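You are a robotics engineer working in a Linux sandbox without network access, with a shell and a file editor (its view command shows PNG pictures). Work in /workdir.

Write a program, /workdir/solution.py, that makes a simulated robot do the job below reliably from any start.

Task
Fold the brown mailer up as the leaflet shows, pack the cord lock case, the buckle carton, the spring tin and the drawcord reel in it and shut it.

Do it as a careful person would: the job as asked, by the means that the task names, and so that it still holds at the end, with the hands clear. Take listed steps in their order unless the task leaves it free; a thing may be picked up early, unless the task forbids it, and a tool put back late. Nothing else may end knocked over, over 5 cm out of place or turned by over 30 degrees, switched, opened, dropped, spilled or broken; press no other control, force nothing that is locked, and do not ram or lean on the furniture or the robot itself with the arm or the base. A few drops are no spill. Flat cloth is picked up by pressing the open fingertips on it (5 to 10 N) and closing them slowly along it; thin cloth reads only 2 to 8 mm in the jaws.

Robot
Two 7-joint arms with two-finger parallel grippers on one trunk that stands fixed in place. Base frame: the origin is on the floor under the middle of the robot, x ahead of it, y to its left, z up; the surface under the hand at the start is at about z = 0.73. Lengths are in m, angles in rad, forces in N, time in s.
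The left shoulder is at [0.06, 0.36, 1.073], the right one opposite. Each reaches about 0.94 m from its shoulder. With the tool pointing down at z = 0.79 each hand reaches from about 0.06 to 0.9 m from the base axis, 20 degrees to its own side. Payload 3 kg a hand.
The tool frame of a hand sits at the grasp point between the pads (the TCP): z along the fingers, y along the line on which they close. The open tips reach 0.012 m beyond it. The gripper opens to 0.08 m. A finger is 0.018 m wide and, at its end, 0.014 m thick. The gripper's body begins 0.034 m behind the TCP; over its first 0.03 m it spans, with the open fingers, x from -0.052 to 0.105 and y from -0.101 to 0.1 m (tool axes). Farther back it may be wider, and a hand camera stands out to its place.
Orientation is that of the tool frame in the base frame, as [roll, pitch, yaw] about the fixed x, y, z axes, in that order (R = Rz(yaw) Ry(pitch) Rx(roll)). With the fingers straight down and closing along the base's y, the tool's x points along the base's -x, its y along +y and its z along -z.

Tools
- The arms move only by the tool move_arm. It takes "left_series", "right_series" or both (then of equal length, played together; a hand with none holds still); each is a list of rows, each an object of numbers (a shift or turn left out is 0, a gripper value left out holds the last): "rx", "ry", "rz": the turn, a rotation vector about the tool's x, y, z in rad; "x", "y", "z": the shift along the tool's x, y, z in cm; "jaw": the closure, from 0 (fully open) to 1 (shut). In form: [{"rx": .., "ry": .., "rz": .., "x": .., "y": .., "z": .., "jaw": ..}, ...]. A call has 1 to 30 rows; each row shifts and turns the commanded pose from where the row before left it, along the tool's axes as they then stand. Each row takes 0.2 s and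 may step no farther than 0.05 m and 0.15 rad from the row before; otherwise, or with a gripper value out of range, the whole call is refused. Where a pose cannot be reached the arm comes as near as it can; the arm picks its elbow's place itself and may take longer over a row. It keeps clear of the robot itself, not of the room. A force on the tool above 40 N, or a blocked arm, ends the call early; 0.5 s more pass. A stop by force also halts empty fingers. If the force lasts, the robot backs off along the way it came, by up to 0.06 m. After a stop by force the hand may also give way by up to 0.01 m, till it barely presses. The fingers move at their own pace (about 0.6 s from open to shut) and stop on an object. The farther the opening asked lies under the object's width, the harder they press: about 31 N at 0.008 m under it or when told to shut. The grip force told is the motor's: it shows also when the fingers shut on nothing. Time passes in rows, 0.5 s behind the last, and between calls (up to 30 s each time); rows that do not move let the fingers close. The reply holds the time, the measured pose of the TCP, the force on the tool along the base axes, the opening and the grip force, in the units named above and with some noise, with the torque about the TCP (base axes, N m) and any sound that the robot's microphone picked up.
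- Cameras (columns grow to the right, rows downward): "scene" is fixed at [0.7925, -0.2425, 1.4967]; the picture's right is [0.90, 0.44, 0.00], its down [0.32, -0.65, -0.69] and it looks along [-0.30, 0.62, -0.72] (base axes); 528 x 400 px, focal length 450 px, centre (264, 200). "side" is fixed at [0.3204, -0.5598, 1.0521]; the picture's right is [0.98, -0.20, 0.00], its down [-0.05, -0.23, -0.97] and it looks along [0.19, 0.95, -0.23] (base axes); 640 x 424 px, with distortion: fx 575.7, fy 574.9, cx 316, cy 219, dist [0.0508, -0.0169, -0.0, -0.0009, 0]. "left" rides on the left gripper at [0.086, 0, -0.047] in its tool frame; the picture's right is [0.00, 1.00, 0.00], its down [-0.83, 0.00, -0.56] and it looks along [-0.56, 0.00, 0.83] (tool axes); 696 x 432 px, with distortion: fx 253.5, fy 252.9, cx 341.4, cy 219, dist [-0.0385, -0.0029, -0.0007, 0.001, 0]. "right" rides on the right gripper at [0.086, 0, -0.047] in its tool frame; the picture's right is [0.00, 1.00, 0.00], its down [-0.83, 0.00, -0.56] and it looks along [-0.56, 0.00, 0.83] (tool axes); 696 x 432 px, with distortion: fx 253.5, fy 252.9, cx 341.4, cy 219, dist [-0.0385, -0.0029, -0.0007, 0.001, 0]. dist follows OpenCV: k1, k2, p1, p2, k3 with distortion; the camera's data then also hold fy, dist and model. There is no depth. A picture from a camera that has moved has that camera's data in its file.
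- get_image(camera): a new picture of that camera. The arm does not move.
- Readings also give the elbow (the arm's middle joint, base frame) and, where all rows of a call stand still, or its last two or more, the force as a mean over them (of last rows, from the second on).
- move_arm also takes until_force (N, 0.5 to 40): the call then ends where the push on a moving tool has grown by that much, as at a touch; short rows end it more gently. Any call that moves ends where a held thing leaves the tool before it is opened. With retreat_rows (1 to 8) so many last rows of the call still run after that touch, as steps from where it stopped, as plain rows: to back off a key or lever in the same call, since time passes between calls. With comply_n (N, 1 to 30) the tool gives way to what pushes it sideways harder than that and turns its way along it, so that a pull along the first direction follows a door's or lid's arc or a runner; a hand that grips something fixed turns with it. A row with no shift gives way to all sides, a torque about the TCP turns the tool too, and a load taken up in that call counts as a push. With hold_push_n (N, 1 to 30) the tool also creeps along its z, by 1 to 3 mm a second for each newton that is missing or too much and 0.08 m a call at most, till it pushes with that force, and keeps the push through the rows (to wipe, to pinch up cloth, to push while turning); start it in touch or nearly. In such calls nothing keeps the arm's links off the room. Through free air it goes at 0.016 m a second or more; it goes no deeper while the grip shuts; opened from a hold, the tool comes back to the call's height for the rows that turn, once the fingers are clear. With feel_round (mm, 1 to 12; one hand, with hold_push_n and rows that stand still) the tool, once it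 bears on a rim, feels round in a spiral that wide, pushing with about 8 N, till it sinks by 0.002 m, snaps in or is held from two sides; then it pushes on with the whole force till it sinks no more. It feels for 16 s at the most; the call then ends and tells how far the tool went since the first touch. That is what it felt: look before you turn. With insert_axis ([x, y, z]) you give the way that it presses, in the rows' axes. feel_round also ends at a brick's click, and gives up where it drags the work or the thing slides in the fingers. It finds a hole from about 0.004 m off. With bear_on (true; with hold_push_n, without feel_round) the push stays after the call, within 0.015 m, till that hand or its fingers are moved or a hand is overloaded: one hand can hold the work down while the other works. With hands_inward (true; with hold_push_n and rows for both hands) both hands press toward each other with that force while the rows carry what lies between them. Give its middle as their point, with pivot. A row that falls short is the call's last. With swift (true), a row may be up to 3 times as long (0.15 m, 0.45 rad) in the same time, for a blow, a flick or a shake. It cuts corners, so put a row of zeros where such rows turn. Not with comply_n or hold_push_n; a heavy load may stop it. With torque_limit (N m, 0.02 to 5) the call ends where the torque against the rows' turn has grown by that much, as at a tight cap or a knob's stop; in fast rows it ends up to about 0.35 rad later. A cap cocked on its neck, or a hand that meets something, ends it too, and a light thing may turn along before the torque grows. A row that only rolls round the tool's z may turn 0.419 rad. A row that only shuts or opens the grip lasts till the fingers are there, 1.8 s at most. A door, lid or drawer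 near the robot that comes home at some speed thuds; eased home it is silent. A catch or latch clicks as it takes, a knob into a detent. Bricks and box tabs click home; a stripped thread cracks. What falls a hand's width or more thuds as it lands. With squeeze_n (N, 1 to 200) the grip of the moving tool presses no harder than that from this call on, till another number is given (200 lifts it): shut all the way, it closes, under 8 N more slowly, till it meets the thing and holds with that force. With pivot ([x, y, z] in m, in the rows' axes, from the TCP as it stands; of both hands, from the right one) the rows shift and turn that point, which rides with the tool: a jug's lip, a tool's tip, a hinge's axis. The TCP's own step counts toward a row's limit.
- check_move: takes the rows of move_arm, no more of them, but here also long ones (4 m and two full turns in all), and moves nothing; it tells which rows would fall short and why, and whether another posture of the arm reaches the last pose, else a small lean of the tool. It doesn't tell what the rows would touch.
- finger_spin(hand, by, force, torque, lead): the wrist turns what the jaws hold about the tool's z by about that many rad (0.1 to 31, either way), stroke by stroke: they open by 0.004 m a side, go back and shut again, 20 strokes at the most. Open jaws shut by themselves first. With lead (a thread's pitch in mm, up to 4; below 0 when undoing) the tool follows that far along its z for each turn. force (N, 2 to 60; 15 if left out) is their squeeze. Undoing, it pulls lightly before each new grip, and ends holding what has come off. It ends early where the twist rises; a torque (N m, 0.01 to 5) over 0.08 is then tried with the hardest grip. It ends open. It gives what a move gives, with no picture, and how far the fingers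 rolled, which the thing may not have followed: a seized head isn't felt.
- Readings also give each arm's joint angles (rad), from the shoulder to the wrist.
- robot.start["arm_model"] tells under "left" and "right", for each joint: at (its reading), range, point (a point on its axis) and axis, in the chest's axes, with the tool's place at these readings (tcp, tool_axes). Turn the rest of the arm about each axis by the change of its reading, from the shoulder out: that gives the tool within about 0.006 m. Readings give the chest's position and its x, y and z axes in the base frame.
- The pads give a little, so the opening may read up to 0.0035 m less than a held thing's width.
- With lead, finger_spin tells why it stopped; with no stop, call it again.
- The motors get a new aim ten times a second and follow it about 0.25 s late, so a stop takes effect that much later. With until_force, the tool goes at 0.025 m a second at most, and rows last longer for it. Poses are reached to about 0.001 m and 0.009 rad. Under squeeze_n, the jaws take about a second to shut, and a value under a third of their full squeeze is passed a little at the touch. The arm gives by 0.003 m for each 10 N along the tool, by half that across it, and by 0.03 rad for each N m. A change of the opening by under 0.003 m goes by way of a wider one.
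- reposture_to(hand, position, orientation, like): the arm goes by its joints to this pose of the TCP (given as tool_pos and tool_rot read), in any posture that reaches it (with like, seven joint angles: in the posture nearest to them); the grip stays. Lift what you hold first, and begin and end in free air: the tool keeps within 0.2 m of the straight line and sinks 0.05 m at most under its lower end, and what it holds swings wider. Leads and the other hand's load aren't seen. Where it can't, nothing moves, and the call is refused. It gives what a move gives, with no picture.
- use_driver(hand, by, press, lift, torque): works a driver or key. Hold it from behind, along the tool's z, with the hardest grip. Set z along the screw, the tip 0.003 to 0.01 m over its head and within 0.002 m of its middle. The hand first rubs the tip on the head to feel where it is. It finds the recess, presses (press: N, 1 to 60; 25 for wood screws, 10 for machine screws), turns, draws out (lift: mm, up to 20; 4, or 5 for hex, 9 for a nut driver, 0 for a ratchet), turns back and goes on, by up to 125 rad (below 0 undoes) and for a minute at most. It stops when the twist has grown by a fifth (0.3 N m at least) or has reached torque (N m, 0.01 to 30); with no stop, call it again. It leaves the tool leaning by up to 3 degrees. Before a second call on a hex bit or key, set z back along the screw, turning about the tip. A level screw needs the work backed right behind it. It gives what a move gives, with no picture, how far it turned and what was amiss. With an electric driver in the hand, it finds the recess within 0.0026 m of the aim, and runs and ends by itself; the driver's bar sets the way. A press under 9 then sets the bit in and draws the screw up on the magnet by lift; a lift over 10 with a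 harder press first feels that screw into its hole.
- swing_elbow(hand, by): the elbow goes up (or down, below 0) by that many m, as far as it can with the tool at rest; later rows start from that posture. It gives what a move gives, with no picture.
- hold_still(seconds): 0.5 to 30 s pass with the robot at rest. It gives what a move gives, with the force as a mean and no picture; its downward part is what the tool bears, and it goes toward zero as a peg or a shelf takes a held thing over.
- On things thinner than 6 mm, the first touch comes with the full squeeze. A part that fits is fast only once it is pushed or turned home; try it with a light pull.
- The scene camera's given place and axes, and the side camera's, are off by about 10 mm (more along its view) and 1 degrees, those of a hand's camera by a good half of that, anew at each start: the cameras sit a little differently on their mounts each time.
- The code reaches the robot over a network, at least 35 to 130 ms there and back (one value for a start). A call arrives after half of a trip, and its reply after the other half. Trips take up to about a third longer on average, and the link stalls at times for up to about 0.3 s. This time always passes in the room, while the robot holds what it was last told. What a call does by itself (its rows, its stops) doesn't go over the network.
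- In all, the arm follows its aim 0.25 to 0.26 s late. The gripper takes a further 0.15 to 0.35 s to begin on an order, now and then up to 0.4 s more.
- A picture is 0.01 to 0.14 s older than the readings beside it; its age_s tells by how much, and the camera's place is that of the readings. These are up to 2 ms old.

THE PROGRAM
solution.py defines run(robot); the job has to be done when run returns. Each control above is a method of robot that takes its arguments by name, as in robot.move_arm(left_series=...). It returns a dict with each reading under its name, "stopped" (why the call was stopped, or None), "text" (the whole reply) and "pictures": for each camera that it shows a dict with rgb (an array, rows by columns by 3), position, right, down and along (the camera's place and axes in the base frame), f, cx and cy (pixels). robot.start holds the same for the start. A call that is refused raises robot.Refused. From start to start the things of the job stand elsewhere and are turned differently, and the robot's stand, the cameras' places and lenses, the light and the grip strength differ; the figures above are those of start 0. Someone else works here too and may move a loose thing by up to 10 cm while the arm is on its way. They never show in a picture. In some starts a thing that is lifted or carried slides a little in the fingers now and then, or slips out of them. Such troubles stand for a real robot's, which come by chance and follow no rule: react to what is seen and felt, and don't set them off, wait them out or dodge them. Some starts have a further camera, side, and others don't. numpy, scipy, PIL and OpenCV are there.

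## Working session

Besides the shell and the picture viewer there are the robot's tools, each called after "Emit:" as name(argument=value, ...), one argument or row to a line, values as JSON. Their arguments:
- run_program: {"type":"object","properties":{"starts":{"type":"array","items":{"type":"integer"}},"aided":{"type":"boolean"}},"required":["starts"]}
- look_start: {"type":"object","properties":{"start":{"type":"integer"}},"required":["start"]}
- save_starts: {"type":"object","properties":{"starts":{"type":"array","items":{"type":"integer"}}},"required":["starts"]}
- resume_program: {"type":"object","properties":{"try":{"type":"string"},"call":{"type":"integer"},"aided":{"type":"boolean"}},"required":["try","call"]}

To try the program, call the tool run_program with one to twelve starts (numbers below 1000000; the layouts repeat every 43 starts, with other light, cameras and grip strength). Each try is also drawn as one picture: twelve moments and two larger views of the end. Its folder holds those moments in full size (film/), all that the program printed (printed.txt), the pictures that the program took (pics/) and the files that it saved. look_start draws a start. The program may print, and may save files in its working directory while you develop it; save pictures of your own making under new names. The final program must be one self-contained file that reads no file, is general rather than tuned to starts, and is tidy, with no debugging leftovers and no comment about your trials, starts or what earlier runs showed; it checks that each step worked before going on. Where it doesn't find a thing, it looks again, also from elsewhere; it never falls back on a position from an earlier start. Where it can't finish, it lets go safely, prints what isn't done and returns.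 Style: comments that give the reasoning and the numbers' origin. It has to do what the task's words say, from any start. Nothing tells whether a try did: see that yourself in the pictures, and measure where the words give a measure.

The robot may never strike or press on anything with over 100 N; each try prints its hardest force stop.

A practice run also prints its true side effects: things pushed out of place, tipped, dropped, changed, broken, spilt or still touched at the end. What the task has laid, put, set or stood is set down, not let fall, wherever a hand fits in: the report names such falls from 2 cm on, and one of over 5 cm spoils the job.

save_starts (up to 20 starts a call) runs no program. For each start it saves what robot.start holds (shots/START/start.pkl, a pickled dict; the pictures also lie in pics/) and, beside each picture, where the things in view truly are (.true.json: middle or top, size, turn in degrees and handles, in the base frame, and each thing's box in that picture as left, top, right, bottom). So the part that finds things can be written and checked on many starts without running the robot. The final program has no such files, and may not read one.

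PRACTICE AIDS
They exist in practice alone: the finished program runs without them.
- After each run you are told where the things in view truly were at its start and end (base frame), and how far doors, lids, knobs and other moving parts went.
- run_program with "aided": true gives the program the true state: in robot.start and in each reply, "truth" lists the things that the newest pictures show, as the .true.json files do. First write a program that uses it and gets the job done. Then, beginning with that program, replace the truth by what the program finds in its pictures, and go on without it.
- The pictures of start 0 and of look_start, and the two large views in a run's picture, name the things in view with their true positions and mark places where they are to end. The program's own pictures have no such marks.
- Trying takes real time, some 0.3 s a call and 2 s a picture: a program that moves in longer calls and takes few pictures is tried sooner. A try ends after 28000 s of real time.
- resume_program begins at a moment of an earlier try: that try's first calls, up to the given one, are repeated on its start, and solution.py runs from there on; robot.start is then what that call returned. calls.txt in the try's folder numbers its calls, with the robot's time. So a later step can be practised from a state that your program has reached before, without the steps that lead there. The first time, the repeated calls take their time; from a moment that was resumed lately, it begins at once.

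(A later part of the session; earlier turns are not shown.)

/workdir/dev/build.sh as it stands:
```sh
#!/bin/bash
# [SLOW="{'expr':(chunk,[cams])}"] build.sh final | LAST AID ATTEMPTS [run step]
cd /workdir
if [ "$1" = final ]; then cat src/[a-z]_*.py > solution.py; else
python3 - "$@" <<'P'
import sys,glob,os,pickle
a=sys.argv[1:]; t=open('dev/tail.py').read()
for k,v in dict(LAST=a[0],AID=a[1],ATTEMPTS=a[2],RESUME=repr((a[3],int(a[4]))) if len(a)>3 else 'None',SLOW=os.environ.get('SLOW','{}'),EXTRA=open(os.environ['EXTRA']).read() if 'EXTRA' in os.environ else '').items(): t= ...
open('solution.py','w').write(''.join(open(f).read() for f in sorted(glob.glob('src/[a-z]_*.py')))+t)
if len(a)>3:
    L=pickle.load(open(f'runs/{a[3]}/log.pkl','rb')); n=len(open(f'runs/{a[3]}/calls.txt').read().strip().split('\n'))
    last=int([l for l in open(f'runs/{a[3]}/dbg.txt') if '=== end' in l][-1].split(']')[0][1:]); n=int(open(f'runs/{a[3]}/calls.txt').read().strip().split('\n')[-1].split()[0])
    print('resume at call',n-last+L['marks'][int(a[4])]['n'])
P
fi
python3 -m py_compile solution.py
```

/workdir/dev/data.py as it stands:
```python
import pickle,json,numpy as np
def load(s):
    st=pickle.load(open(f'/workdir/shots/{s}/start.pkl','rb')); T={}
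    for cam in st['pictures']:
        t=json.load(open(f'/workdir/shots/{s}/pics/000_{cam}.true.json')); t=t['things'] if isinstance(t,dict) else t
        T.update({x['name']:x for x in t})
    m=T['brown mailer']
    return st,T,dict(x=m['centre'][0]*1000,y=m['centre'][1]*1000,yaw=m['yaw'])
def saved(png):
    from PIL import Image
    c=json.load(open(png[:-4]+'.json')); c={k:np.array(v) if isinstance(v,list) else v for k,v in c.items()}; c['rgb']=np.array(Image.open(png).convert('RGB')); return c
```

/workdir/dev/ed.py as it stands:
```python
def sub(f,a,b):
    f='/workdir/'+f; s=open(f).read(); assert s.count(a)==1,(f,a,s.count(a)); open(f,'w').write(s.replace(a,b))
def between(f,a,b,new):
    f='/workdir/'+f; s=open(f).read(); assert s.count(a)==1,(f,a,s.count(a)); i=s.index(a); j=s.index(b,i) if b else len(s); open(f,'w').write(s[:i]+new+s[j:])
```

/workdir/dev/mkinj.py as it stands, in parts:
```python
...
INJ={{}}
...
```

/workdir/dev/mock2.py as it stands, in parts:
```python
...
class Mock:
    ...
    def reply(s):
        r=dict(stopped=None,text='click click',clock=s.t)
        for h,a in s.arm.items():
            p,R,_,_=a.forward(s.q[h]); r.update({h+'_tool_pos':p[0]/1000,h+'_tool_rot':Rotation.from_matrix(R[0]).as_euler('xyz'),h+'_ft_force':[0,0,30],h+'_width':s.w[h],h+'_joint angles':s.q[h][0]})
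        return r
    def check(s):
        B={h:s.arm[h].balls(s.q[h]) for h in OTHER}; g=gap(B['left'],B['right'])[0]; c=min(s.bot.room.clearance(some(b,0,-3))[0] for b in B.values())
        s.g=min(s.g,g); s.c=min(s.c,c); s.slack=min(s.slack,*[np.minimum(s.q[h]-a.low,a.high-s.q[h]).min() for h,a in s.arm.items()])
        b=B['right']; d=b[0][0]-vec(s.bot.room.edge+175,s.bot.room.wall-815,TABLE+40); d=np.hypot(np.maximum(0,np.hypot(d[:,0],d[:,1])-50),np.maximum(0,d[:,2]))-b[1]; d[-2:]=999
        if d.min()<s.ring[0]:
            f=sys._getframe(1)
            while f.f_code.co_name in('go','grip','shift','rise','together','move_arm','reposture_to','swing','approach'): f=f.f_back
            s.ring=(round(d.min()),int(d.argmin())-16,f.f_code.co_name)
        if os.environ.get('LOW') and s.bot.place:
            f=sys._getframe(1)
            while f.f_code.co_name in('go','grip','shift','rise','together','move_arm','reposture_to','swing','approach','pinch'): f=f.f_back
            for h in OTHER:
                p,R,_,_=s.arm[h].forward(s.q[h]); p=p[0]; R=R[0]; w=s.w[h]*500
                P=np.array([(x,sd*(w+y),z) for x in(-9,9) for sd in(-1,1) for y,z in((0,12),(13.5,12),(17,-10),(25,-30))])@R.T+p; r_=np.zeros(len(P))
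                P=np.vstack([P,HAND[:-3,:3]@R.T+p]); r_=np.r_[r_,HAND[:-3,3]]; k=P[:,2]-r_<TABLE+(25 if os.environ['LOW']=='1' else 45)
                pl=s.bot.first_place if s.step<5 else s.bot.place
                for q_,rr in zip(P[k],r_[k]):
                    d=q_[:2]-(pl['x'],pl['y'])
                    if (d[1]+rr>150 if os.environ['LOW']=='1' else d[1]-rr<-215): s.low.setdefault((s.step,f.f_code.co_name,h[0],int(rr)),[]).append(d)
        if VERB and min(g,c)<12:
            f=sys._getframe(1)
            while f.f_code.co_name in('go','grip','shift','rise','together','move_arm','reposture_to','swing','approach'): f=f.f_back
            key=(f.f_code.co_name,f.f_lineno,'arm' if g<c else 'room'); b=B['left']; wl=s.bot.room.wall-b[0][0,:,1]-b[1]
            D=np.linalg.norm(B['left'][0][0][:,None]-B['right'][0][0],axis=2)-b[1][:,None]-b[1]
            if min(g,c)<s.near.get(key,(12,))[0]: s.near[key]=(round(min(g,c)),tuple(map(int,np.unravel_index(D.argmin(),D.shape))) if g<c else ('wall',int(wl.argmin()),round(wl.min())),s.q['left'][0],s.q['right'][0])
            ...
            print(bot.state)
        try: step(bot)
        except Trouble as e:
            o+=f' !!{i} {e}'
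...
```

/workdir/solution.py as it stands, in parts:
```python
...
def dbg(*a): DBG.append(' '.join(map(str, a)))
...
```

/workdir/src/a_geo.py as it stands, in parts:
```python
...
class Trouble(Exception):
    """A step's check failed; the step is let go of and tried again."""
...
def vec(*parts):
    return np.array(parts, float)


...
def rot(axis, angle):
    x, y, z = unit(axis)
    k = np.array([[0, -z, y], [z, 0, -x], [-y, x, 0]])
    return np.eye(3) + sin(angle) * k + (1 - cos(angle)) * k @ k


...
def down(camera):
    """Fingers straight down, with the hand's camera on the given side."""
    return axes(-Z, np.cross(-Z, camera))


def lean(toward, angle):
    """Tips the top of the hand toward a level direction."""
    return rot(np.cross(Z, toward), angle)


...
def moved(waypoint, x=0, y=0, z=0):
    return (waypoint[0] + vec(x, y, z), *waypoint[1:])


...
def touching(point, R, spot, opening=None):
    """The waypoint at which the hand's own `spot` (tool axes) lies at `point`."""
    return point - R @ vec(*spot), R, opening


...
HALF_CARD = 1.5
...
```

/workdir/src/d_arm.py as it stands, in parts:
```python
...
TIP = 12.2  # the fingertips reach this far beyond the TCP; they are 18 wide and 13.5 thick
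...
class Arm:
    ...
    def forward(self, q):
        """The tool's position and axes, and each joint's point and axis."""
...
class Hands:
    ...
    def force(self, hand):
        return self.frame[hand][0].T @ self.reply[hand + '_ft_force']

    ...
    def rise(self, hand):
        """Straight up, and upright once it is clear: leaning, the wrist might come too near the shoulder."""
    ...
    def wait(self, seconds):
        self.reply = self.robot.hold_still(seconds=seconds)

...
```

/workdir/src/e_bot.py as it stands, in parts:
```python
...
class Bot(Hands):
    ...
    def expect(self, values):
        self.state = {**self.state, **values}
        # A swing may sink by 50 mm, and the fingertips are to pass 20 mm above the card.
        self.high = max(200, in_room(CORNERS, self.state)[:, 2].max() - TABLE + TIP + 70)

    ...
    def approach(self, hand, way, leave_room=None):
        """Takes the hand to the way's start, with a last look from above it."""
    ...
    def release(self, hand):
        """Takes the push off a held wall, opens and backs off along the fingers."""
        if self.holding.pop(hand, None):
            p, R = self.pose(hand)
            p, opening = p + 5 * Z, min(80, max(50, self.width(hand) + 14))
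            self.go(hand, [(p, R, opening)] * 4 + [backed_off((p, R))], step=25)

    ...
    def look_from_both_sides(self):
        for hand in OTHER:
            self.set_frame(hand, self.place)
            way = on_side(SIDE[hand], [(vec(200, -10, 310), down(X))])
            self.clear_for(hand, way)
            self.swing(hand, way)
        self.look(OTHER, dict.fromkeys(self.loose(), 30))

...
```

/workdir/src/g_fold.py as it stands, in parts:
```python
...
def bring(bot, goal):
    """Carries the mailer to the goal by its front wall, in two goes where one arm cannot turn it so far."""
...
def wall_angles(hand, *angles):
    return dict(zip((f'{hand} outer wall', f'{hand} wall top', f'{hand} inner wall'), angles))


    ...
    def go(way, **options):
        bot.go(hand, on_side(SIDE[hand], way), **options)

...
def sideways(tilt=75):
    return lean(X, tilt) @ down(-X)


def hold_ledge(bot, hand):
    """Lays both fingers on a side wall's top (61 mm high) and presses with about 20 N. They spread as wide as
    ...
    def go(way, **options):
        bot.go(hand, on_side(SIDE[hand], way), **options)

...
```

```bash
cd /workdir/dev; cat > e2.py <<'E'
from ed import *
G='src/g_fold.py'
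between(G,"def shut_lid(bot):",None,'''def lid_slope(bot):
    return 180 - bot.state['back'] - bot.state['lid']


def on_tuck(x, slope, tuck, face):
    """The point 30 mm from the tuck's crease, on its outer (1) or inner (-1) face."""
    return vec(x, 55.5, 59.5) + rot(X, -slope) @ (-107.6 * Y + rot(X, tuck) @ vec(0, -30, face * HALF_CARD))


def lift_lid(bot):
    """Pushes the lid up again by the tuck's inside."""
    under = [touching(on_tuck(68, slope, bot.state['tuck'], -1), sideways(), (9, 13.5, TIP), 0)
             for slope in np.linspace(lid_slope(bot), 92, 9)]
    way = [moved(under[0], 40, 0, -8), moved(under[0], z=-8), *under[1:], moved(under[-1], 45)]
    bot.approach('right', way)
    bot.go('right', way[1:], step=12)
    bot.rise('right')
    bot.check('right', {'lid': (25, -10, 42), 'tuck': (40, 10, 75)})


def tip_lid(bot):
    """Pushes the lid down from behind, so that it rests leaning forward."""
    def on_lid(slope):
        point = vec(68, 55.5, 59.5) + rot(X, -slope) @ vec(0, -90, HALF_CARD)
        return touching(point, sideways(), (-9, -13.5, TIP), 0)

    bot.approach('right', [moved(on_lid(98), 60), on_lid(98), on_lid(30)])
    bot.go('right', [on_lid(98)])
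    bot.go('right', [on_lid(a) for a in range(90, 29, -5)], step=10)
    bot.go('right', [on_lid(a) for a in range(40, 71, 10)] + [moved(on_lid(70), 40, 0, 30)])
    bot.expect({'lid': 27})


def over_lid(y, z):
    """The upright, open hand, given by its rear pad."""
    return touching(vec(0, y, z), down(X), (0, -25, TIP), 50)


def tuck_in(bot):
    """The open jaws stand like a roof over the lid's front edge: the front finger bends the tuck in, then the
    rear one presses the lid down till the tuck is behind the front wall."""
    def roof(slope, tuck, tilt, opening):
        # The back wall gives way by 3 mm.
        return touching(on_tuck(0, slope, tuck, 1) + 3 * Y, lean(-Y, tilt) @ down(X), (0, opening / 2, TIP), opening)

    # The rear finger keeps well off the lid at first: it would catch in the tuck's crease.
    low = max(lid_slope(bot) - 12, 35)
    bend = [roof(*r) for r in np.linspace((lid_slope(bot), bot.state['tuck'], 0, 60), (low, 110, 0, 56), 7)]
    # Opened by 42 mm and tipped by 45 degrees less the lid's slope, the jaws have both fingertips on the card.
    # Bent to 112 degrees, the tuck's end passes 12 mm behind the front wall.
    lower = [roof(slope, 112, 45 - slope, 42) for slope in np.linspace(low, 20, 7)]
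    bot.approach('right', [moved(bend[0], z=30)] + bend + lower)
    bot.go('right', bend + lower, step=4, turn=0.06)
    # The creases alone push back with 3 N at the most.
    if bot.force('right')[2] > 10:
        bot.expect({'lid': 35, 'tuck': 55})
        raise Trouble('the tuck has landed on the front wall')
    # The rear finger keeps the lid down while the front one rises clear of the front wall.
    _, y, z = lower[-1][0] + lower[-1][1] @ vec(0, -21, TIP)
    bot.go('right', [over_lid(y, z - 3), over_lid(y - 5, 68)], step=4, turn=0.06)


def shut_lid(bot):
    """The left hand holds the mailer down while the right one shuts it."""
    if bot.state['lid'] < 18:
        bring(bot, bot.place)
    hold_ledge(bot, 'left')
    bot.release('right')
    # After a miss the lid rests so low that the tuck, as it is bent in, would meet the front wall's outside.
    if 20 < lid_slope(bot) < 48:
        lift_lid(bot)
    if bot.state['lid'] < 18:
        tip_lid(bot)
    if lid_slope(bot) > 20:
        tuck_in(bot)
    else:
        bot.approach('right', [over_lid(-30, 110), over_lid(-30, 60)])
    bot.go('right', [over_lid(-30, 59.5)] * 2, step=4)
    bot.wait(2)
    bot.rise('right')
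    bot.release('left')
    bot.rise('left')
    bot.expect({'lid': 180 - bot.state['back'], 'tuck': 90})
    bot.look_from_both_sides()
    if abs(lid_slope(bot)) > 10:
        raise Trouble('the lid has not stayed shut')
''')
E
python3 e2.py; cat >> mkinj.py <<'E'
open('x_inj.py','a').write('''
_tuck=tuck_in; _on_tuck=on_tuck
def tuck_in(bot):
    global on_tuck
    kind=INJ.pop('lid',None)
    if not kind: return _tuck(bot)
    dbg('[0] INJECTED lid',kind)
    on_tuck=lambda x,slope,tuck,face:_on_tuck(x,slope,min(tuck,kind),face)
    try: _tuck(bot)
    finally: on_tuck=_on_tuck
''')
E
cat > x_mock.py <<'E'
E
python3 - <<'E'
s=open('/workdir/dev/mock2.py').read()
if 'CURL' not in s:
    s=s.replace("        try: step(bot)\n","        if os.environ.get('CURL') and i in(7,8): bot.expect(wall_angles('right' if i==7 else 'left',42,52,62))\n        if os.environ.get('CURL') and i==16: bot.expect({'lid':55,'back':88})\n        try: step(bot)\n")
    s=s.replace("h+'_ft_force':[0,0,30]","h+'_ft_force':[0,0,30*(getattr(s,'step',0)<16)]")
    open('/workdir/dev/mock2.py','w').write(s)
E
(CURL=1 python3 mock2.py 1 3 5 7 9 17 > m1.txt 2>&1 &  CURL=1 python3 mock2.py 2 4 11 29 40 42 > m2.txt 2>&1; wait); cat m1.txt m2.txt
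```

```text
1 X420/490 Y84 sim 608 cpu 27 [c]   6:RING(-2, 10, 'fold_back_ear') 13:RING(5, 15, 'hold_ledge') 14:RING(5, 15, 'bend_wing') 15:RING(5, 15, 'hold_ledge') 16:s0.00j0.9
3 X420/490 Y188 sim 659 cpu 39 [cb]   3:c14 5:c15s0.00j0.7 6:RING(-1, 10, 'fold_back_ear') 13:RING(5, 15, 'bend_tuck') 14:RING(5, 15, 'bend_wing') 15:RING(5, 15, 'hold_ledge')
5 X379/490 Y134 sim 630 cpu 41 [sd]   1:c11 2:g11 3:c16 5:c14j0.6 6:RING(-2, 10, 'fold_back_ear') 9:c11 13:RING(6, 15, 'hold_ledge') 14:RING(6, 15, 'bend_wing') 15:RING(6, 15, 'hold_ledge') 16:s0.00
7 X397/490 Y124 sim 634 cpu 38 [cb]   1:c13 3:c14 5:c14s0.01 6:RING(3, 10, 'fold_back_ear') 9:c10 11:c12 13:RING(5, 15, 'bend_tuck') 14:RING(5, 15, 'bend_wing') 15:RING(5, 15, 'hold_ledge') 16:s0.00
9 X420/490 Y82 sim 600 cpu 30 []   6:RING(0, 10, 'fold_back_ear') 13:RING(4, 15, 'hold_ledge') 14:RING(4, 15, 'bend_wing') 15:RING(4, 15, 'hold_ledge') 16:s0.00j0.9
17 X420/501 Y28 sim 611 cpu 28 [b]   3:c14 6:RING(-3, 10, 'fold_back_ear') 16:s0.00
2 X420/505 Y36 sim 628 cpu 31 [sd]   0:c16 3:c13 6:RING(-3, 10, 'fold_back_ear') 16:s0.00
4 X420/490 Y34 sim 615 cpu 36 [b]   1:c10 3:c13 6:RING(-3, 10, 'fold_back_ear') 11:c14 13:RING(7, 16, 'bend_tuck') 14:RING(7, 16, 'bend_wing') 15:RING(7, 16, 'hold_ledge') 16:s0.00j0.8
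11 X420/490 Y26 sim 629 cpu 41 [d]   3:c14 6:RING(-3, 10, 'fold_back_ear') 13:RING(7, 16, 'hold_ledge') 14:RING(7, 16, 'bend_wing') 15:RING(7, 16, 'hold_ledge') 16:s0.00
29 X420/490 Y26 sim 624 cpu 35 [sd]   0:c12 1:c12 3:c14 6:RING(-3, 10, 'fold_back_ear') 12:c13 13:RING(7, 16, 'hold_ledge') 14:RING(7, 16, 'bend_wing') 15:RING(7, 16, 'hold_ledge') 16:s0.00
40 X420/490 Y28 sim 614 cpu 35 [b]   0:c11 3:c14 6:RING(-1, 10, 'fold_back_ear') 13:RING(5, 15, 'bend_tuck') 14:RING(5, 15, 'bend_wing') 15:RING(5, 15, 'hold_ledge') 16:s0.00
42 X413/490 Y32 sim 623 cpu 32 [sd]   0:c16 3:c14 6:RING(4, 10, 'raise_flap') 11:c28s0.00j0.7 13:RING(7, 16, 'bend_tuck') 14:RING(7, 16, 'bend_wing') 15:RING(7, 16, 'hold_ledge') 16:s0.00j0.7
```

```bash
cd /workdir/dev; sed -i "s/        s.g=min(s.g,g); s.c=min(s.c,c);/        if os.environ.get('SL') and getattr(s,'step',0)==int(os.environ['SL']):\n            for h,a in s.arm.items():\n                sl=np.minimum(s.q[h]-a.low,a.high-s.q[h])[0]; f=sys._getframe(1)\n                while f.f_code.co_name in('go','grip','shift','together','move_arm','reposture_to','approach'): f=f.f_back\n                if sl.min()<.03: print('   slack',h,sl.argmin(),f.f_code.co_name,f.f_back.f_code.co_name,f.f_lineno,s.q[h][0])\n        s.g=min(s.g,g); s.c=min(s.c,c);/" mock2.py; (SL=16 CURL=1 python3 mock2.py 1 | uniq -w 40 > m1.txt 2>&1 &  SL=16 CURL=1 python3 mock2.py 11 | uniq -w 40 > m2.txt 2>&1; wait); cat m1.txt m2.txt
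```

```text
   slack right 6 rise swing 768 [0.5 0.1 0.1 2.2 0.1 0.8 2.1]
   slack right 6 rise swing 768 [ 1.4  0.2 -0.8  2.1  0.1  0.9  2.1]
   slack right 6 swing swing 864 [ 1.4  0.2 -0.8  2.1  0.1  0.9  2.1]
1 X420/490 Y84 sim 608 cpu 26 [c]   6:RING(-2, 10, 'fold_back_ear') 13:RING(5, 15, 'hold_ledge') 14:RING(5, 15, 'bend_wing') 15:RING(5, 15, 'hold_ledge') 16:s0.00j0.9
   slack right 6 rise swing 768 [ 0.7  0.  -0.2  2.3  0.   0.9  2.1]
   slack right 6 swing swing 864 [ 0.7  0.  -0.2  2.3  0.   0.9  2.1]
11 X420/490 Y26 sim 629 cpu 31 [d]   3:c14 6:RING(-3, 10, 'fold_back_ear') 13:RING(7, 16, 'hold_ledge') 14:RING(7, 16, 'bend_wing') 15:RING(7, 16, 'hold_ledge') 16:s0.00
```

```bash
cd /workdir/dev; python3 mkinj.py "{8:{'right':1,'lid':92}, 9:{'left':1,'lid':80}, 10:{'right':1,'drawcord reel':-45}, 11:{'left':1,'lid':88}, 12:{'lid':75}, 13:{'right':1,'left':1}, 14: {'lid':96}}"; cd ..; EXTRA=dev/x_inj.py dev/build.sh 99 0 4; cp -r src bak/src_066; cat dev/ov.sh
```

```text
#!/bin/bash
# overview of a batch: troubles, stops, notes
for d in /workdir/runs/$1*; do echo "--- $(basename $d) $(grep -m1 '] room' $d/dbg.txt | sed -E "s/np.float64//g; s/\{'left.*//; s/'//g; s/, yaw: -90//g" | cut -d' ' -f2-)"; awk '/===/{step=$3; if($3=="end")print substr($0,1,150); next} /^[a-zA-Z]|STOP|NOTE/{ if($0 ~ /heard: click, click.\]/) next; sub(/; the commanded pose.*/,""); sub(/\(the readings.*/,""); print "  " step": " substr($0,1,140)}' $d/dbg.txt; done
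```

Emit:
run_program(
  starts=[51,52,53,54,55,56,57,58,59,61,62,83],
  aided=true,
)

```text
start 51: the program ran to its end; ended at 592 s after 270 calls; force stops 0; side effects: none; picture: runs/066_start51/film.png
truly, at the start (base frame, m): brown mailer middle [0.415, 0.18, 0.731], turned -114.0 degrees; cord lock case middle [0.704, 0.323, 0.741], turned 119.0 degrees; brown mailer inside top [0.419, 0.178, 0.733], turned -114.0 degrees; buckle carton middle [0.596, 0.391, 0.74], turned 163.0 degrees; spring tin middle [0.559, 0.487, 0.74], turned -5.0 degrees; drawcord reel middle [0.634, 0.507, 0.74], turned 32.0 degrees; brown mailer tuck flap middle [0.64, 0.078, 0.731], turned to -0.0 degrees (shut 90.0, open 0.0); brown mailer right lid wing middle [0.526, 0.016, 0.731], turned to 0.0 degrees (shut 90.0, open 0.0); brown mailer lid middle [0.568, 0.111, 0.731], turned to -0.0 degrees (shut 90.0, open 0.0); brown mailer left front ear middle [0.387, 0.318, 0.731], turned to -0.0 degrees (shut 90.0, open 0.0); brown mailer left inner wall middle [0.492, 0.35, 0.731], turned to 0.0 degrees (shut 90.0, open 0.0); brown mailer left wall top middle [0.479, 0.321, 0.731], turned to 0.0 degrees (shut 90.0, open 0.0); brown mailer left outer wall middle [0.466, 0.291, 0.731], turned to -0.0 degrees (shut 90.0, open 0.0); brown mailer right back ear middle [0.444, 0.041, 0.731], turned to 0.0 degrees (shut 90.0, open 0.0); brown mailer back wall middle [0.493, 0.145, 0.731], turned to -0.0 degrees (shut 90.0, open 0.0); brown mailer left lid wing middle [0.611, 0.205, 0.731], turned to 0.0 degrees (shut 90.0, open 0.0)
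truly, at the end (base frame, m): brown mailer middle [0.476, 0.082, 0.731], turned -94.0 degrees; cord lock case middle [0.704, 0.323, 0.741], turned 119.0 degrees; brown mailer inside top [0.48, 0.081, 0.733], turned -94.0 degrees; buckle carton middle [0.596, 0.391, 0.74], turned 163.0 degrees; spring tin middle [0.559, 0.487, 0.74], turned -5.0 degrees; drawcord reel middle [0.634, 0.507, 0.74], turned 32.0 degrees; brown mailer tuck flap middle [0.585, 0.075, 0.915], turned to 0.5 degrees (shut 90.0, open 0.0); brown mailer left lid wing middle [0.571, 0.179, 0.839], turned to -0.8 degrees (shut 90.0, open 0.0); brown mailer right lid wing middle [0.558, -0.027, 0.839], turned to -1.3 degrees (shut 90.0, open 0.0); brown mailer lid middle [0.564, 0.076, 0.839], turned to 2.4 degrees (shut 90.0, open 0.0); brown mailer right inner wall middle [0.47, -0.021, 0.793], turned to 64.6 degrees (shut 90.0, open 0.0); brown mailer left inner wall middle [0.487, 0.249, 0.787], turned to 0.6 degrees (shut 90.0, open 0.0); brown mailer right wall top middle [0.468, -0.048, 0.78], turned to 43.6 degrees (shut 90.0, open 0.0); brown mailer left back ear middle [0.524, 0.176, 0.765], turned to 73.1 degrees (shut 90.0, open 0.0); brown mailer left wall top middle [0.485, 0.224, 0.768], turned to 0.4 degrees (shut 90.0, open 0.0); brown mailer right front ear middle [0.423, -0.014, 0.766], turned to 68.1 degrees (shut 90.0, open 0.0)
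truly, parts that move: brown mailer tuck flap turns from 90 (shut) to 0 (open) degrees: -0 at the start, -0 to 2 on the way, 0.5 at the end; brown mailer right lid wing turns from 90 (shut) to 0 (open) degrees: 0 at the start, -1.5 to 1.7 on the way, -1.3 at the end; brown mailer lid turns from 90 (shut) to 0 (open) degrees: -0 at the start, -0 to 9.6 on the way, 2.4 at the end; brown mailer left front ear turns from 90 (shut) to 0 (open) degrees: -0 at the start, -0 to 87.9 on the way, 66.8 at the end; brown mailer left inner wall turns from 90 (shut) to 0 (open) degrees: 0 at the start, 0 to 11.7 on the way, 0.6 at the end; brown mailer left wall top turns from 90 (shut) to 0 (open) degrees: 0 at the start, 0 to 12.5 on the way, 0.4 at the end; brown mailer left outer wall turns from 90 (shut) to 0 (open) degrees: -0 at the start, -0 to 86.7 on the way, 36.3 at the end; brown mailer right back ear turns from 90 (shut) to 0 (open) degrees: 0 at the start, 0 to 145.4 on the way, 82.3 at the end
[270] === end t=592 real 1148 lfe=67? lO=36? rbe=82? B=72? l

start 52: the program ran to its end; ended at 906 s after 435 calls; force stops 0; side effects: none; picture: runs/066_start52/film.png
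truly, at the start (base frame, m): brown mailer middle [0.499, 0.141, 0.731], turned -46.0 degrees; cord lock case middle [0.692, 0.453, 0.741], turned -21.0 degrees; brown mailer inside top [0.502, 0.144, 0.733], turned -46.0 degrees; buckle carton middle [0.58, 0.527, 0.74], turned -153.0 degrees; spring tin middle [0.529, 0.442, 0.74], turned -82.0 degrees; drawcord reel middle [0.45, 0.439, 0.74], turned -85.0 degrees; brown mailer right front ear middle [0.52, 0.001, 0.731], turned to -0.0 degrees (shut 90.0, open 0.0); brown mailer right outer wall middle [0.585, 0.053, 0.731], turned to -0.0 degrees (shut 90.0, open 0.0); brown mailer front wall middle [0.439, 0.082, 0.731], turned to 0.0 degrees (shut 90.0, open 0.0); brown mailer right wall top middle [0.608, 0.03, 0.731], turned to 0.0 degrees (shut 90.0, open 0.0); brown mailer right inner wall middle [0.63, 0.008, 0.731], turned to 0.0 degrees (shut 90.0, open 0.0); brown mailer right back ear middle [0.639, 0.118, 0.731], turned to 0.0 degrees (shut 90.0, open 0.0); brown mailer back wall middle [0.56, 0.2, 0.731], turned to -0.0 degrees (shut 90.0, open 0.0); brown mailer left inner wall middle [0.368, 0.274, 0.731], turned to 0.0 degrees (shut 90.0, open 0.0); brown mailer left front ear middle [0.36, 0.164, 0.731], turned to -0.0 degrees (shut 90.0, open 0.0); brown mailer left wall top middle [0.391, 0.252, 0.731], turned to 0.0 degrees (shut 90.0, open 0.0)
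truly, at the end (base frame, m): brown mailer middle [0.49, 0.083, 0.731], turned -89.0 degrees; cord lock case middle [0.517, 0.106, 0.744], turned 91.0 degrees; brown mailer inside top [0.494, 0.083, 0.733], turned -89.0 degrees; buckle carton middle [0.469, 0.043, 0.743], turned -89.0 degrees; spring tin middle [0.519, 0.041, 0.743], turned -18.0 degrees; drawcord reel middle [0.464, 0.116, 0.743], turned -84.0 degrees; brown mailer left wall top middle [0.488, 0.174, 0.79], turned to 86.8 degrees (shut 90.0, open 0.0); brown mailer right wall top middle [0.491, -0.007, 0.79], turned to 88.0 degrees (shut 90.0, open 0.0); brown mailer left lid wing middle [0.494, 0.164, 0.767], turned to 93.2 degrees (shut 90.0, open 0.0); brown mailer left outer wall middle [0.488, 0.177, 0.761], turned to 89.5 degrees (shut 90.0, open 0.0); brown mailer right lid wing middle [0.496, 0.003, 0.767], turned to 94.2 degrees (shut 90.0, open 0.0); brown mailer right outer wall middle [0.491, -0.01, 0.761], turned to 89.5 degrees (shut 90.0, open 0.0); brown mailer left inner wall middle [0.488, 0.17, 0.761], turned to 92.5 degrees (shut 90.0, open 0.0); brown mailer left front ear middle [0.457, 0.173, 0.76], turned to 89.5 degrees (shut 90.0, open 0.0); brown mailer left back ear middle [0.522, 0.174, 0.761], turned to 89.4 degrees (shut 90.0, open 0.0); brown mailer right inner wall middle [0.491, -0.003, 0.761], turned to 91.2 degrees (shut 90.0, open 0.0)
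truly, parts that move: brown mailer right front ear turns from 90 (shut) to 0 (open) degrees: -0 at the start, -0.2 to 97.5 on the way, 89.5 at the end; brown mailer right outer wall turns from 90 (shut) to 0 (open) degrees: -0 at the start, -0.1 to 93.5 on the way, 89.5 at the end; brown mailer front wall turns from 90 (shut) to 0 (open) degrees: 0 at the start, 0 to 124.2 on the way, 88.7 at the end; brown mailer right wall top turns from 90 (shut) to 0 (open) degrees: 0 at the start, -0.5 to 94.5 on the way, 88 at the end; brown mailer right inner wall turns from 90 (shut) to 0 (open) degrees: 0 at the start, 0 to 110.8 on the way, 91.2 at the end; brown mailer right back ear turns from 90 (shut) to 0 (open) degrees: 0 at the start, -9.5 to 134.8 on the way, 89.5 at the end; brown mailer back wall turns from 90 (shut) to 0 (open) degrees: -0 at the start, -0.1 to 91.3 on the way, 85.4 at the end; brown mailer left inner wall turns from 90 (shut) to 0 (open) degrees: 0 at the start, -0.1 to 109.1 on the way, 92.5 at the end
[435] === end t=906 real 1646 rfe=90? rO=90 F=89? rP=88 rI=9

start 53: the program ran to its end; ended at 584 s after 260 calls; force stops 0; side effects: sample box right side is still touched; sample box right inner is still touched; sample box front is still touched; picture: runs/066_start53/film.png
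truly, at the start (base frame, m): brown mailer middle [0.393, 0.119, 0.731], turned -79.0 degrees; cord lock case middle [0.58, 0.456, 0.741], turned 24.0 degrees; brown mailer inside top [0.397, 0.12, 0.733], turned -79.0 degrees; buckle carton middle [0.49, 0.357, 0.74], turned -107.0 degrees; spring tin middle [0.628, 0.312, 0.74], turned 75.0 degrees; drawcord reel middle [0.435, 0.455, 0.74], turned -148.0 degrees; brown mailer right back ear middle [0.496, 0.023, 0.731], turned to 0.0 degrees (shut 90.0, open 0.0); brown mailer right lid wing middle [0.578, 0.05, 0.731], turned to 0.0 degrees (shut 90.0, open 0.0); brown mailer right wall top middle [0.423, -0.033, 0.731], turned to 0.0 degrees (shut 90.0, open 0.0); brown mailer right outer wall middle [0.416, -0.001, 0.731], turned to -0.0 degrees (shut 90.0, open 0.0); brown mailer right inner wall middle [0.429, -0.064, 0.731], turned to 0.0 degrees (shut 90.0, open 0.0); brown mailer back wall middle [0.476, 0.135, 0.731], turned to -0.0 degrees (shut 90.0, open 0.0); brown mailer lid middle [0.557, 0.151, 0.731], turned to -0.0 degrees (shut 90.0, open 0.0); brown mailer right front ear middle [0.333, -0.009, 0.731], turned to -0.0 degrees (shut 90.0, open 0.0); brown mailer tuck flap middle [0.635, 0.167, 0.731], turned to -0.0 degrees (shut 90.0, open 0.0); brown mailer left inner wall middle [0.356, 0.302, 0.731], turned to 0.0 degrees (shut 90.0, open 0.0)
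truly, at the end (base frame, m): brown mailer middle [0.433, 0.007, 0.956], turned -81.0 degrees; cord lock case middle [0.58, 0.456, 0.741], turned 24.0 degrees; brown mailer inside top [0.436, 0.007, 0.954], turned -81.0 degrees; buckle carton middle [0.49, 0.357, 0.74], turned -107.0 degrees; spring tin middle [0.628, 0.312, 0.74], turned 75.0 degrees; drawcord reel middle [0.435, 0.455, 0.74], turned -148.0 degrees; brown mailer right front ear middle [0.455, -0.078, 1.02], turned to 85.5 degrees (shut 90.0, open 0.0); brown mailer right inner wall middle [0.493, -0.054, 0.99], turned to 85.1 degrees (shut 90.0, open 0.0); brown mailer right wall top middle [0.501, -0.082, 0.994], turned to 27.4 degrees (shut 90.0, open 0.0); brown mailer right outer wall middle [0.473, -0.084, 0.978], turned to 81.7 degrees (shut 90.0, open 0.0); brown mailer front wall middle [0.421, 0.01, 1.027], turned to 65.3 degrees (shut 90.0, open 0.0); brown mailer right back ear middle [0.499, -0.077, 0.944], turned to 86.0 degrees (shut 90.0, open 0.0); brown mailer left inner wall middle [0.455, 0.181, 0.972], turned to 0.8 degrees (shut 90.0, open 0.0); brown mailer left lid wing middle [0.554, 0.128, 0.921], turned to 1.3 degrees (shut 90.0, open 0.0); brown mailer left wall top middle [0.442, 0.153, 0.964], turned to 0.7 degrees (shut 90.0, open 0.0); brown mailer left back ear middle [0.469, 0.108, 0.929], turned to 74.3 degrees (shut 90.0, open 0.0)
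truly, parts that move: brown mailer right back ear turns from 90 (shut) to 0 (open) degrees: 0 at the start, 0 to 146.6 on the way, 86 at the end; brown mailer right lid wing turns from 90 (shut) to 0 (open) degrees: 0 at the start, -2.1 to 0.2 on the way, -1.2 at the end; brown mailer right wall top turns from 90 (shut) to 0 (open) degrees: 0 at the start, -0.5 to 98.5 on the way, 27.4 at the end; brown mailer right outer wall turns from 90 (shut) to 0 (open) degrees: -0 at the start, -0 to 93.8 on the way, 81.7 at the end; brown mailer right inner wall turns from 90 (shut) to 0 (open) degrees: 0 at the start, 0 to 112.7 on the way, 85.1 at the end; brown mailer back wall turns from 90 (shut) to 0 (open) degrees: -0 at the start, -0 to 88 on the way, 78.7 at the end; brown mailer lid turns from 90 (shut) to 0 (open) degrees: -0 at the start, -0 to 9.7 on the way, 3.8 at the end; brown mailer right front ear turns from 90 (shut) to 0 (open) degrees: -0 at the start, -0 to 98.4 on the way, 85.5 at the end
[260] === end t=584 real 1124 rbe=86 rP=27 rO=82 rI=85 B=79?

start 54: the program ran to its end; ended at 918 s after 446 calls; force stops 0; side effects: none; picture: runs/066_start54/film.png
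truly, at the start (base frame, m): brown mailer middle [0.592, 0.103, 0.731], turned 160.0 degrees; cord lock case middle [0.595, 0.345, 0.741], turned 85.0 degrees; brown mailer inside top [0.591, 0.099, 0.733], turned 160.0 degrees; buckle carton middle [0.473, 0.387, 0.74], turned 83.0 degrees; spring tin middle [0.76, 0.377, 0.74], turned 35.0 degrees; drawcord reel middle [0.438, 0.282, 0.74], turned 97.0 degrees; brown mailer right lid wing middle [0.437, -0.019, 0.731], turned to 0.0 degrees (shut 90.0, open 0.0); brown mailer lid middle [0.534, -0.054, 0.731], turned to -0.0 degrees (shut 90.0, open 0.0); brown mailer tuck flap middle [0.507, -0.129, 0.731], turned to -0.0 degrees (shut 90.0, open 0.0); brown mailer back wall middle [0.563, 0.023, 0.731], turned to -0.0 degrees (shut 90.0, open 0.0); brown mailer right back ear middle [0.456, 0.064, 0.731], turned to 0.0 degrees (shut 90.0, open 0.0); brown mailer right front ear middle [0.513, 0.22, 0.731], turned to -0.0 degrees (shut 90.0, open 0.0); brown mailer left lid wing middle [0.631, -0.091, 0.731], turned to 0.0 degrees (shut 90.0, open 0.0); brown mailer right inner wall middle [0.417, 0.167, 0.731], turned to 0.0 degrees (shut 90.0, open 0.0); brown mailer right outer wall middle [0.477, 0.145, 0.731], turned to -0.0 degrees (shut 90.0, open 0.0); brown mailer left back ear middle [0.671, -0.015, 0.731], turned to 0.0 degrees (shut 90.0, open 0.0)
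truly, at the end (base frame, m): brown mailer middle [0.474, 0.045, 0.731], turned -89.0 degrees; cord lock case middle [0.504, 0.069, 0.744], turned 92.0 degrees; brown mailer inside top [0.478, 0.045, 0.733], turned -89.0 degrees; buckle carton middle [0.453, 0.006, 0.743], turned 91.0 degrees; spring tin middle [0.504, 0.0, 0.743], turned 134.0 degrees; drawcord reel middle [0.449, 0.078, 0.743], turned 129.0 degrees; brown mailer left wall top middle [0.472, 0.135, 0.789], turned to 93.4 degrees (shut 90.0, open 0.0); brown mailer right wall top middle [0.477, -0.045, 0.79], turned to 84.6 degrees (shut 90.0, open 0.0); brown mailer left lid wing middle [0.477, 0.125, 0.768], turned to 94.0 degrees (shut 90.0, open 0.0); brown mailer left outer wall middle [0.472, 0.138, 0.761], turned to 89.5 degrees (shut 90.0, open 0.0); brown mailer left back ear middle [0.505, 0.136, 0.761], turned to 89.4 degrees (shut 90.0, open 0.0); brown mailer left inner wall middle [0.472, 0.131, 0.761], turned to 85.9 degrees (shut 90.0, open 0.0); brown mailer left front ear middle [0.441, 0.134, 0.76], turned to 89.5 degrees (shut 90.0, open 0.0); brown mailer right lid wing middle [0.481, -0.035, 0.768], turned to 95.5 degrees (shut 90.0, open 0.0); brown mailer right outer wall middle [0.477, -0.049, 0.761], turned to 89.5 degrees (shut 90.0, open 0.0); brown mailer right inner wall middle [0.476, -0.042, 0.762], turned to 94.7 degrees (shut 90.0, open 0.0)
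truly, parts that move: brown mailer right lid wing turns from 90 (shut) to 0 (open) degrees: 0 at the start, -1.5 to 172 on the way, 95.5 at the end; brown mailer lid turns from 90 (shut) to 0 (open) degrees: -0 at the start, -0 to 94.4 on the way, 94.4 at the end; brown mailer tuck flap turns from 90 (shut) to 0 (open) degrees: -0 at the start, -2.2 to 101.9 on the way, 84.6 at the end; brown mailer back wall turns from 90 (shut) to 0 (open) degrees: -0 at the start, -0.1 to 91.3 on the way, 86.2 at the end; brown mailer right back ear turns from 90 (shut) to 0 (open) degrees: 0 at the start, 0 to 145.2 on the way, 89.5 at the end; brown mailer right front ear turns from 90 (shut) to 0 (open) degrees: -0 at the start, -0 to 94.3 on the way, 89.5 at the end; brown mailer left lid wing turns from 90 (shut) to 0 (open) degrees: 0 at the start, -1.5 to 172 on the way, 94 at the end; brown mailer right inner wall turns from 90 (shut) to 0 (open) degrees: 0 at the start, 0 to 107.1 on the way, 94.7 at the end
[446] === end t=918 real 1672 rW=96 L=94? T=85? B=86? rbe=90

start 55: the program ran to its end; ended at 836 s after 411 calls; force stops 0; side effects: none; picture: runs/066_start55/film.png
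truly, at the start (base frame, m): brown mailer middle [0.373, 0.155, 0.731], turned -92.0 degrees; cord lock case middle [0.706, 0.538, 0.741], turned 34.0 degrees; brown mailer inside top [0.377, 0.155, 0.733], turned -92.0 degrees; buckle carton middle [0.383, 0.534, 0.74], turned 55.0 degrees; spring tin middle [0.481, 0.478, 0.74], turned 66.0 degrees; drawcord reel middle [0.623, 0.358, 0.74], turned -30.0 degrees; brown mailer left inner wall middle [0.38, 0.342, 0.731], turned to 0.0 degrees (shut 90.0, open 0.0); brown mailer left wall top middle [0.379, 0.31, 0.731], turned to 0.0 degrees (shut 90.0, open 0.0); brown mailer left outer wall middle [0.378, 0.278, 0.731], turned to -0.0 degrees (shut 90.0, open 0.0); brown mailer right lid wing middle [0.536, 0.045, 0.731], turned to 0.0 degrees (shut 90.0, open 0.0); brown mailer left back ear middle [0.46, 0.266, 0.731], turned to 0.0 degrees (shut 90.0, open 0.0); brown mailer right back ear middle [0.451, 0.038, 0.731], turned to 0.0 degrees (shut 90.0, open 0.0); brown mailer left front ear middle [0.294, 0.273, 0.731], turned to -0.0 degrees (shut 90.0, open 0.0); brown mailer lid middle [0.54, 0.148, 0.731], turned to -0.0 degrees (shut 90.0, open 0.0); brown mailer tuck flap middle [0.619, 0.145, 0.731], turned to -0.0 degrees (shut 90.0, open 0.0); brown mailer back wall middle [0.457, 0.152, 0.731], turned to -0.0 degrees (shut 90.0, open 0.0)
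truly, at the end (base frame, m): brown mailer middle [0.482, 0.137, 0.731], turned -89.0 degrees; cord lock case middle [0.51, 0.159, 0.744], turned -89.0 degrees; brown mailer inside top [0.486, 0.137, 0.733], turned -89.0 degrees; buckle carton middle [0.458, 0.097, 0.743], turned 91.0 degrees; spring tin middle [0.51, 0.095, 0.743], turned 105.0 degrees; drawcord reel middle [0.459, 0.17, 0.743], turned 62.0 degrees; brown mailer left wall top middle [0.48, 0.227, 0.79], turned to 89.7 degrees (shut 90.0, open 0.0); brown mailer right wall top middle [0.484, 0.047, 0.789], turned to 92.7 degrees (shut 90.0, open 0.0); brown mailer left lid wing middle [0.486, 0.217, 0.767], turned to 94.9 degrees (shut 90.0, open 0.0); brown mailer left outer wall middle [0.48, 0.231, 0.761], turned to 89.5 degrees (shut 90.0, open 0.0); brown mailer left inner wall middle [0.48, 0.224, 0.761], turned to 89.6 degrees (shut 90.0, open 0.0); brown mailer right lid wing middle [0.489, 0.057, 0.767], turned to 95.1 degrees (shut 90.0, open 0.0); brown mailer left back ear middle [0.513, 0.228, 0.761], turned to 89.4 degrees (shut 90.0, open 0.0); brown mailer right outer wall middle [0.484, 0.044, 0.761], turned to 89.5 degrees (shut 90.0, open 0.0); brown mailer left front ear middle [0.449, 0.227, 0.76], turned to 89.5 degrees (shut 90.0, open 0.0); brown mailer right inner wall middle [0.484, 0.051, 0.761], turned to 86.6 degrees (shut 90.0, open 0.0)
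truly, parts that move: brown mailer left inner wall turns from 90 (shut) to 0 (open) degrees: 0 at the start, 0 to 108.4 on the way, 89.6 at the end; brown mailer left wall top turns from 90 (shut) to 0 (open) degrees: 0 at the start, 0 to 90.6 on the way, 89.7 at the end; brown mailer left outer wall turns from 90 (shut) to 0 (open) degrees: -0 at the start, -0 to 90.4 on the way, 89.5 at the end; brown mailer right lid wing turns from 90 (shut) to 0 (open) degrees: 0 at the start, -2 to 172 on the way, 95.1 at the end; brown mailer left back ear turns from 90 (shut) to 0 (open) degrees: 0 at the start, 0 to 146.1 on the way, 89.4 at the end; brown mailer right back ear turns from 90 (shut) to 0 (open) degrees: 0 at the start, 0 to 147.7 on the way, 89.5 at the end; brown mailer left front ear turns from 90 (shut) to 0 (open) degrees: -0 at the start, -0.1 to 90 on the way, 89.5 at the end; brown mailer lid turns from 90 (shut) to 0 (open) degrees: -0 at the start, -0.5 to 95.4 on the way, 95.4 at the end
[411] === end t=836 real 1535 lI=90 lP=90 lO=90 rW=95 lbe=89

start 56: the program ran to its end; ended at 551 s after 259 calls; force stops 0; side effects: none; picture: runs/066_start56/film.png
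truly, at the start (base frame, m): brown mailer middle [0.483, 0.067, 0.731], turned -59.0 degrees; cord lock case middle [0.648, 0.37, 0.741], turned 87.0 degrees; brown mailer inside top [0.486, 0.069, 0.733], turned -59.0 degrees; buckle carton middle [0.767, 0.368, 0.74], turned -1.0 degrees; spring tin middle [0.507, 0.355, 0.74], turned -108.0 degrees; drawcord reel middle [0.461, 0.42, 0.74], turned -178.0 degrees; brown mailer front wall middle [0.41, 0.023, 0.731], turned to 0.0 degrees (shut 90.0, open 0.0); brown mailer back wall middle [0.555, 0.11, 0.731], turned to -0.0 degrees (shut 90.0, open 0.0); brown mailer right outer wall middle [0.545, -0.039, 0.731], turned to -0.0 degrees (shut 90.0, open 0.0); brown mailer right front ear middle [0.47, -0.074, 0.731], turned to -0.0 degrees (shut 90.0, open 0.0); brown mailer left inner wall middle [0.387, 0.227, 0.731], turned to 0.0 degrees (shut 90.0, open 0.0); brown mailer right back ear middle [0.613, 0.011, 0.731], turned to 0.0 degrees (shut 90.0, open 0.0); brown mailer right wall top middle [0.562, -0.066, 0.731], turned to 0.0 degrees (shut 90.0, open 0.0); brown mailer left outer wall middle [0.42, 0.172, 0.731], turned to -0.0 degrees (shut 90.0, open 0.0); brown mailer left front ear middle [0.353, 0.122, 0.731], turned to -0.0 degrees (shut 90.0, open 0.0); brown mailer left back ear middle [0.495, 0.207, 0.731], turned to 0.0 degrees (shut 90.0, open 0.0)
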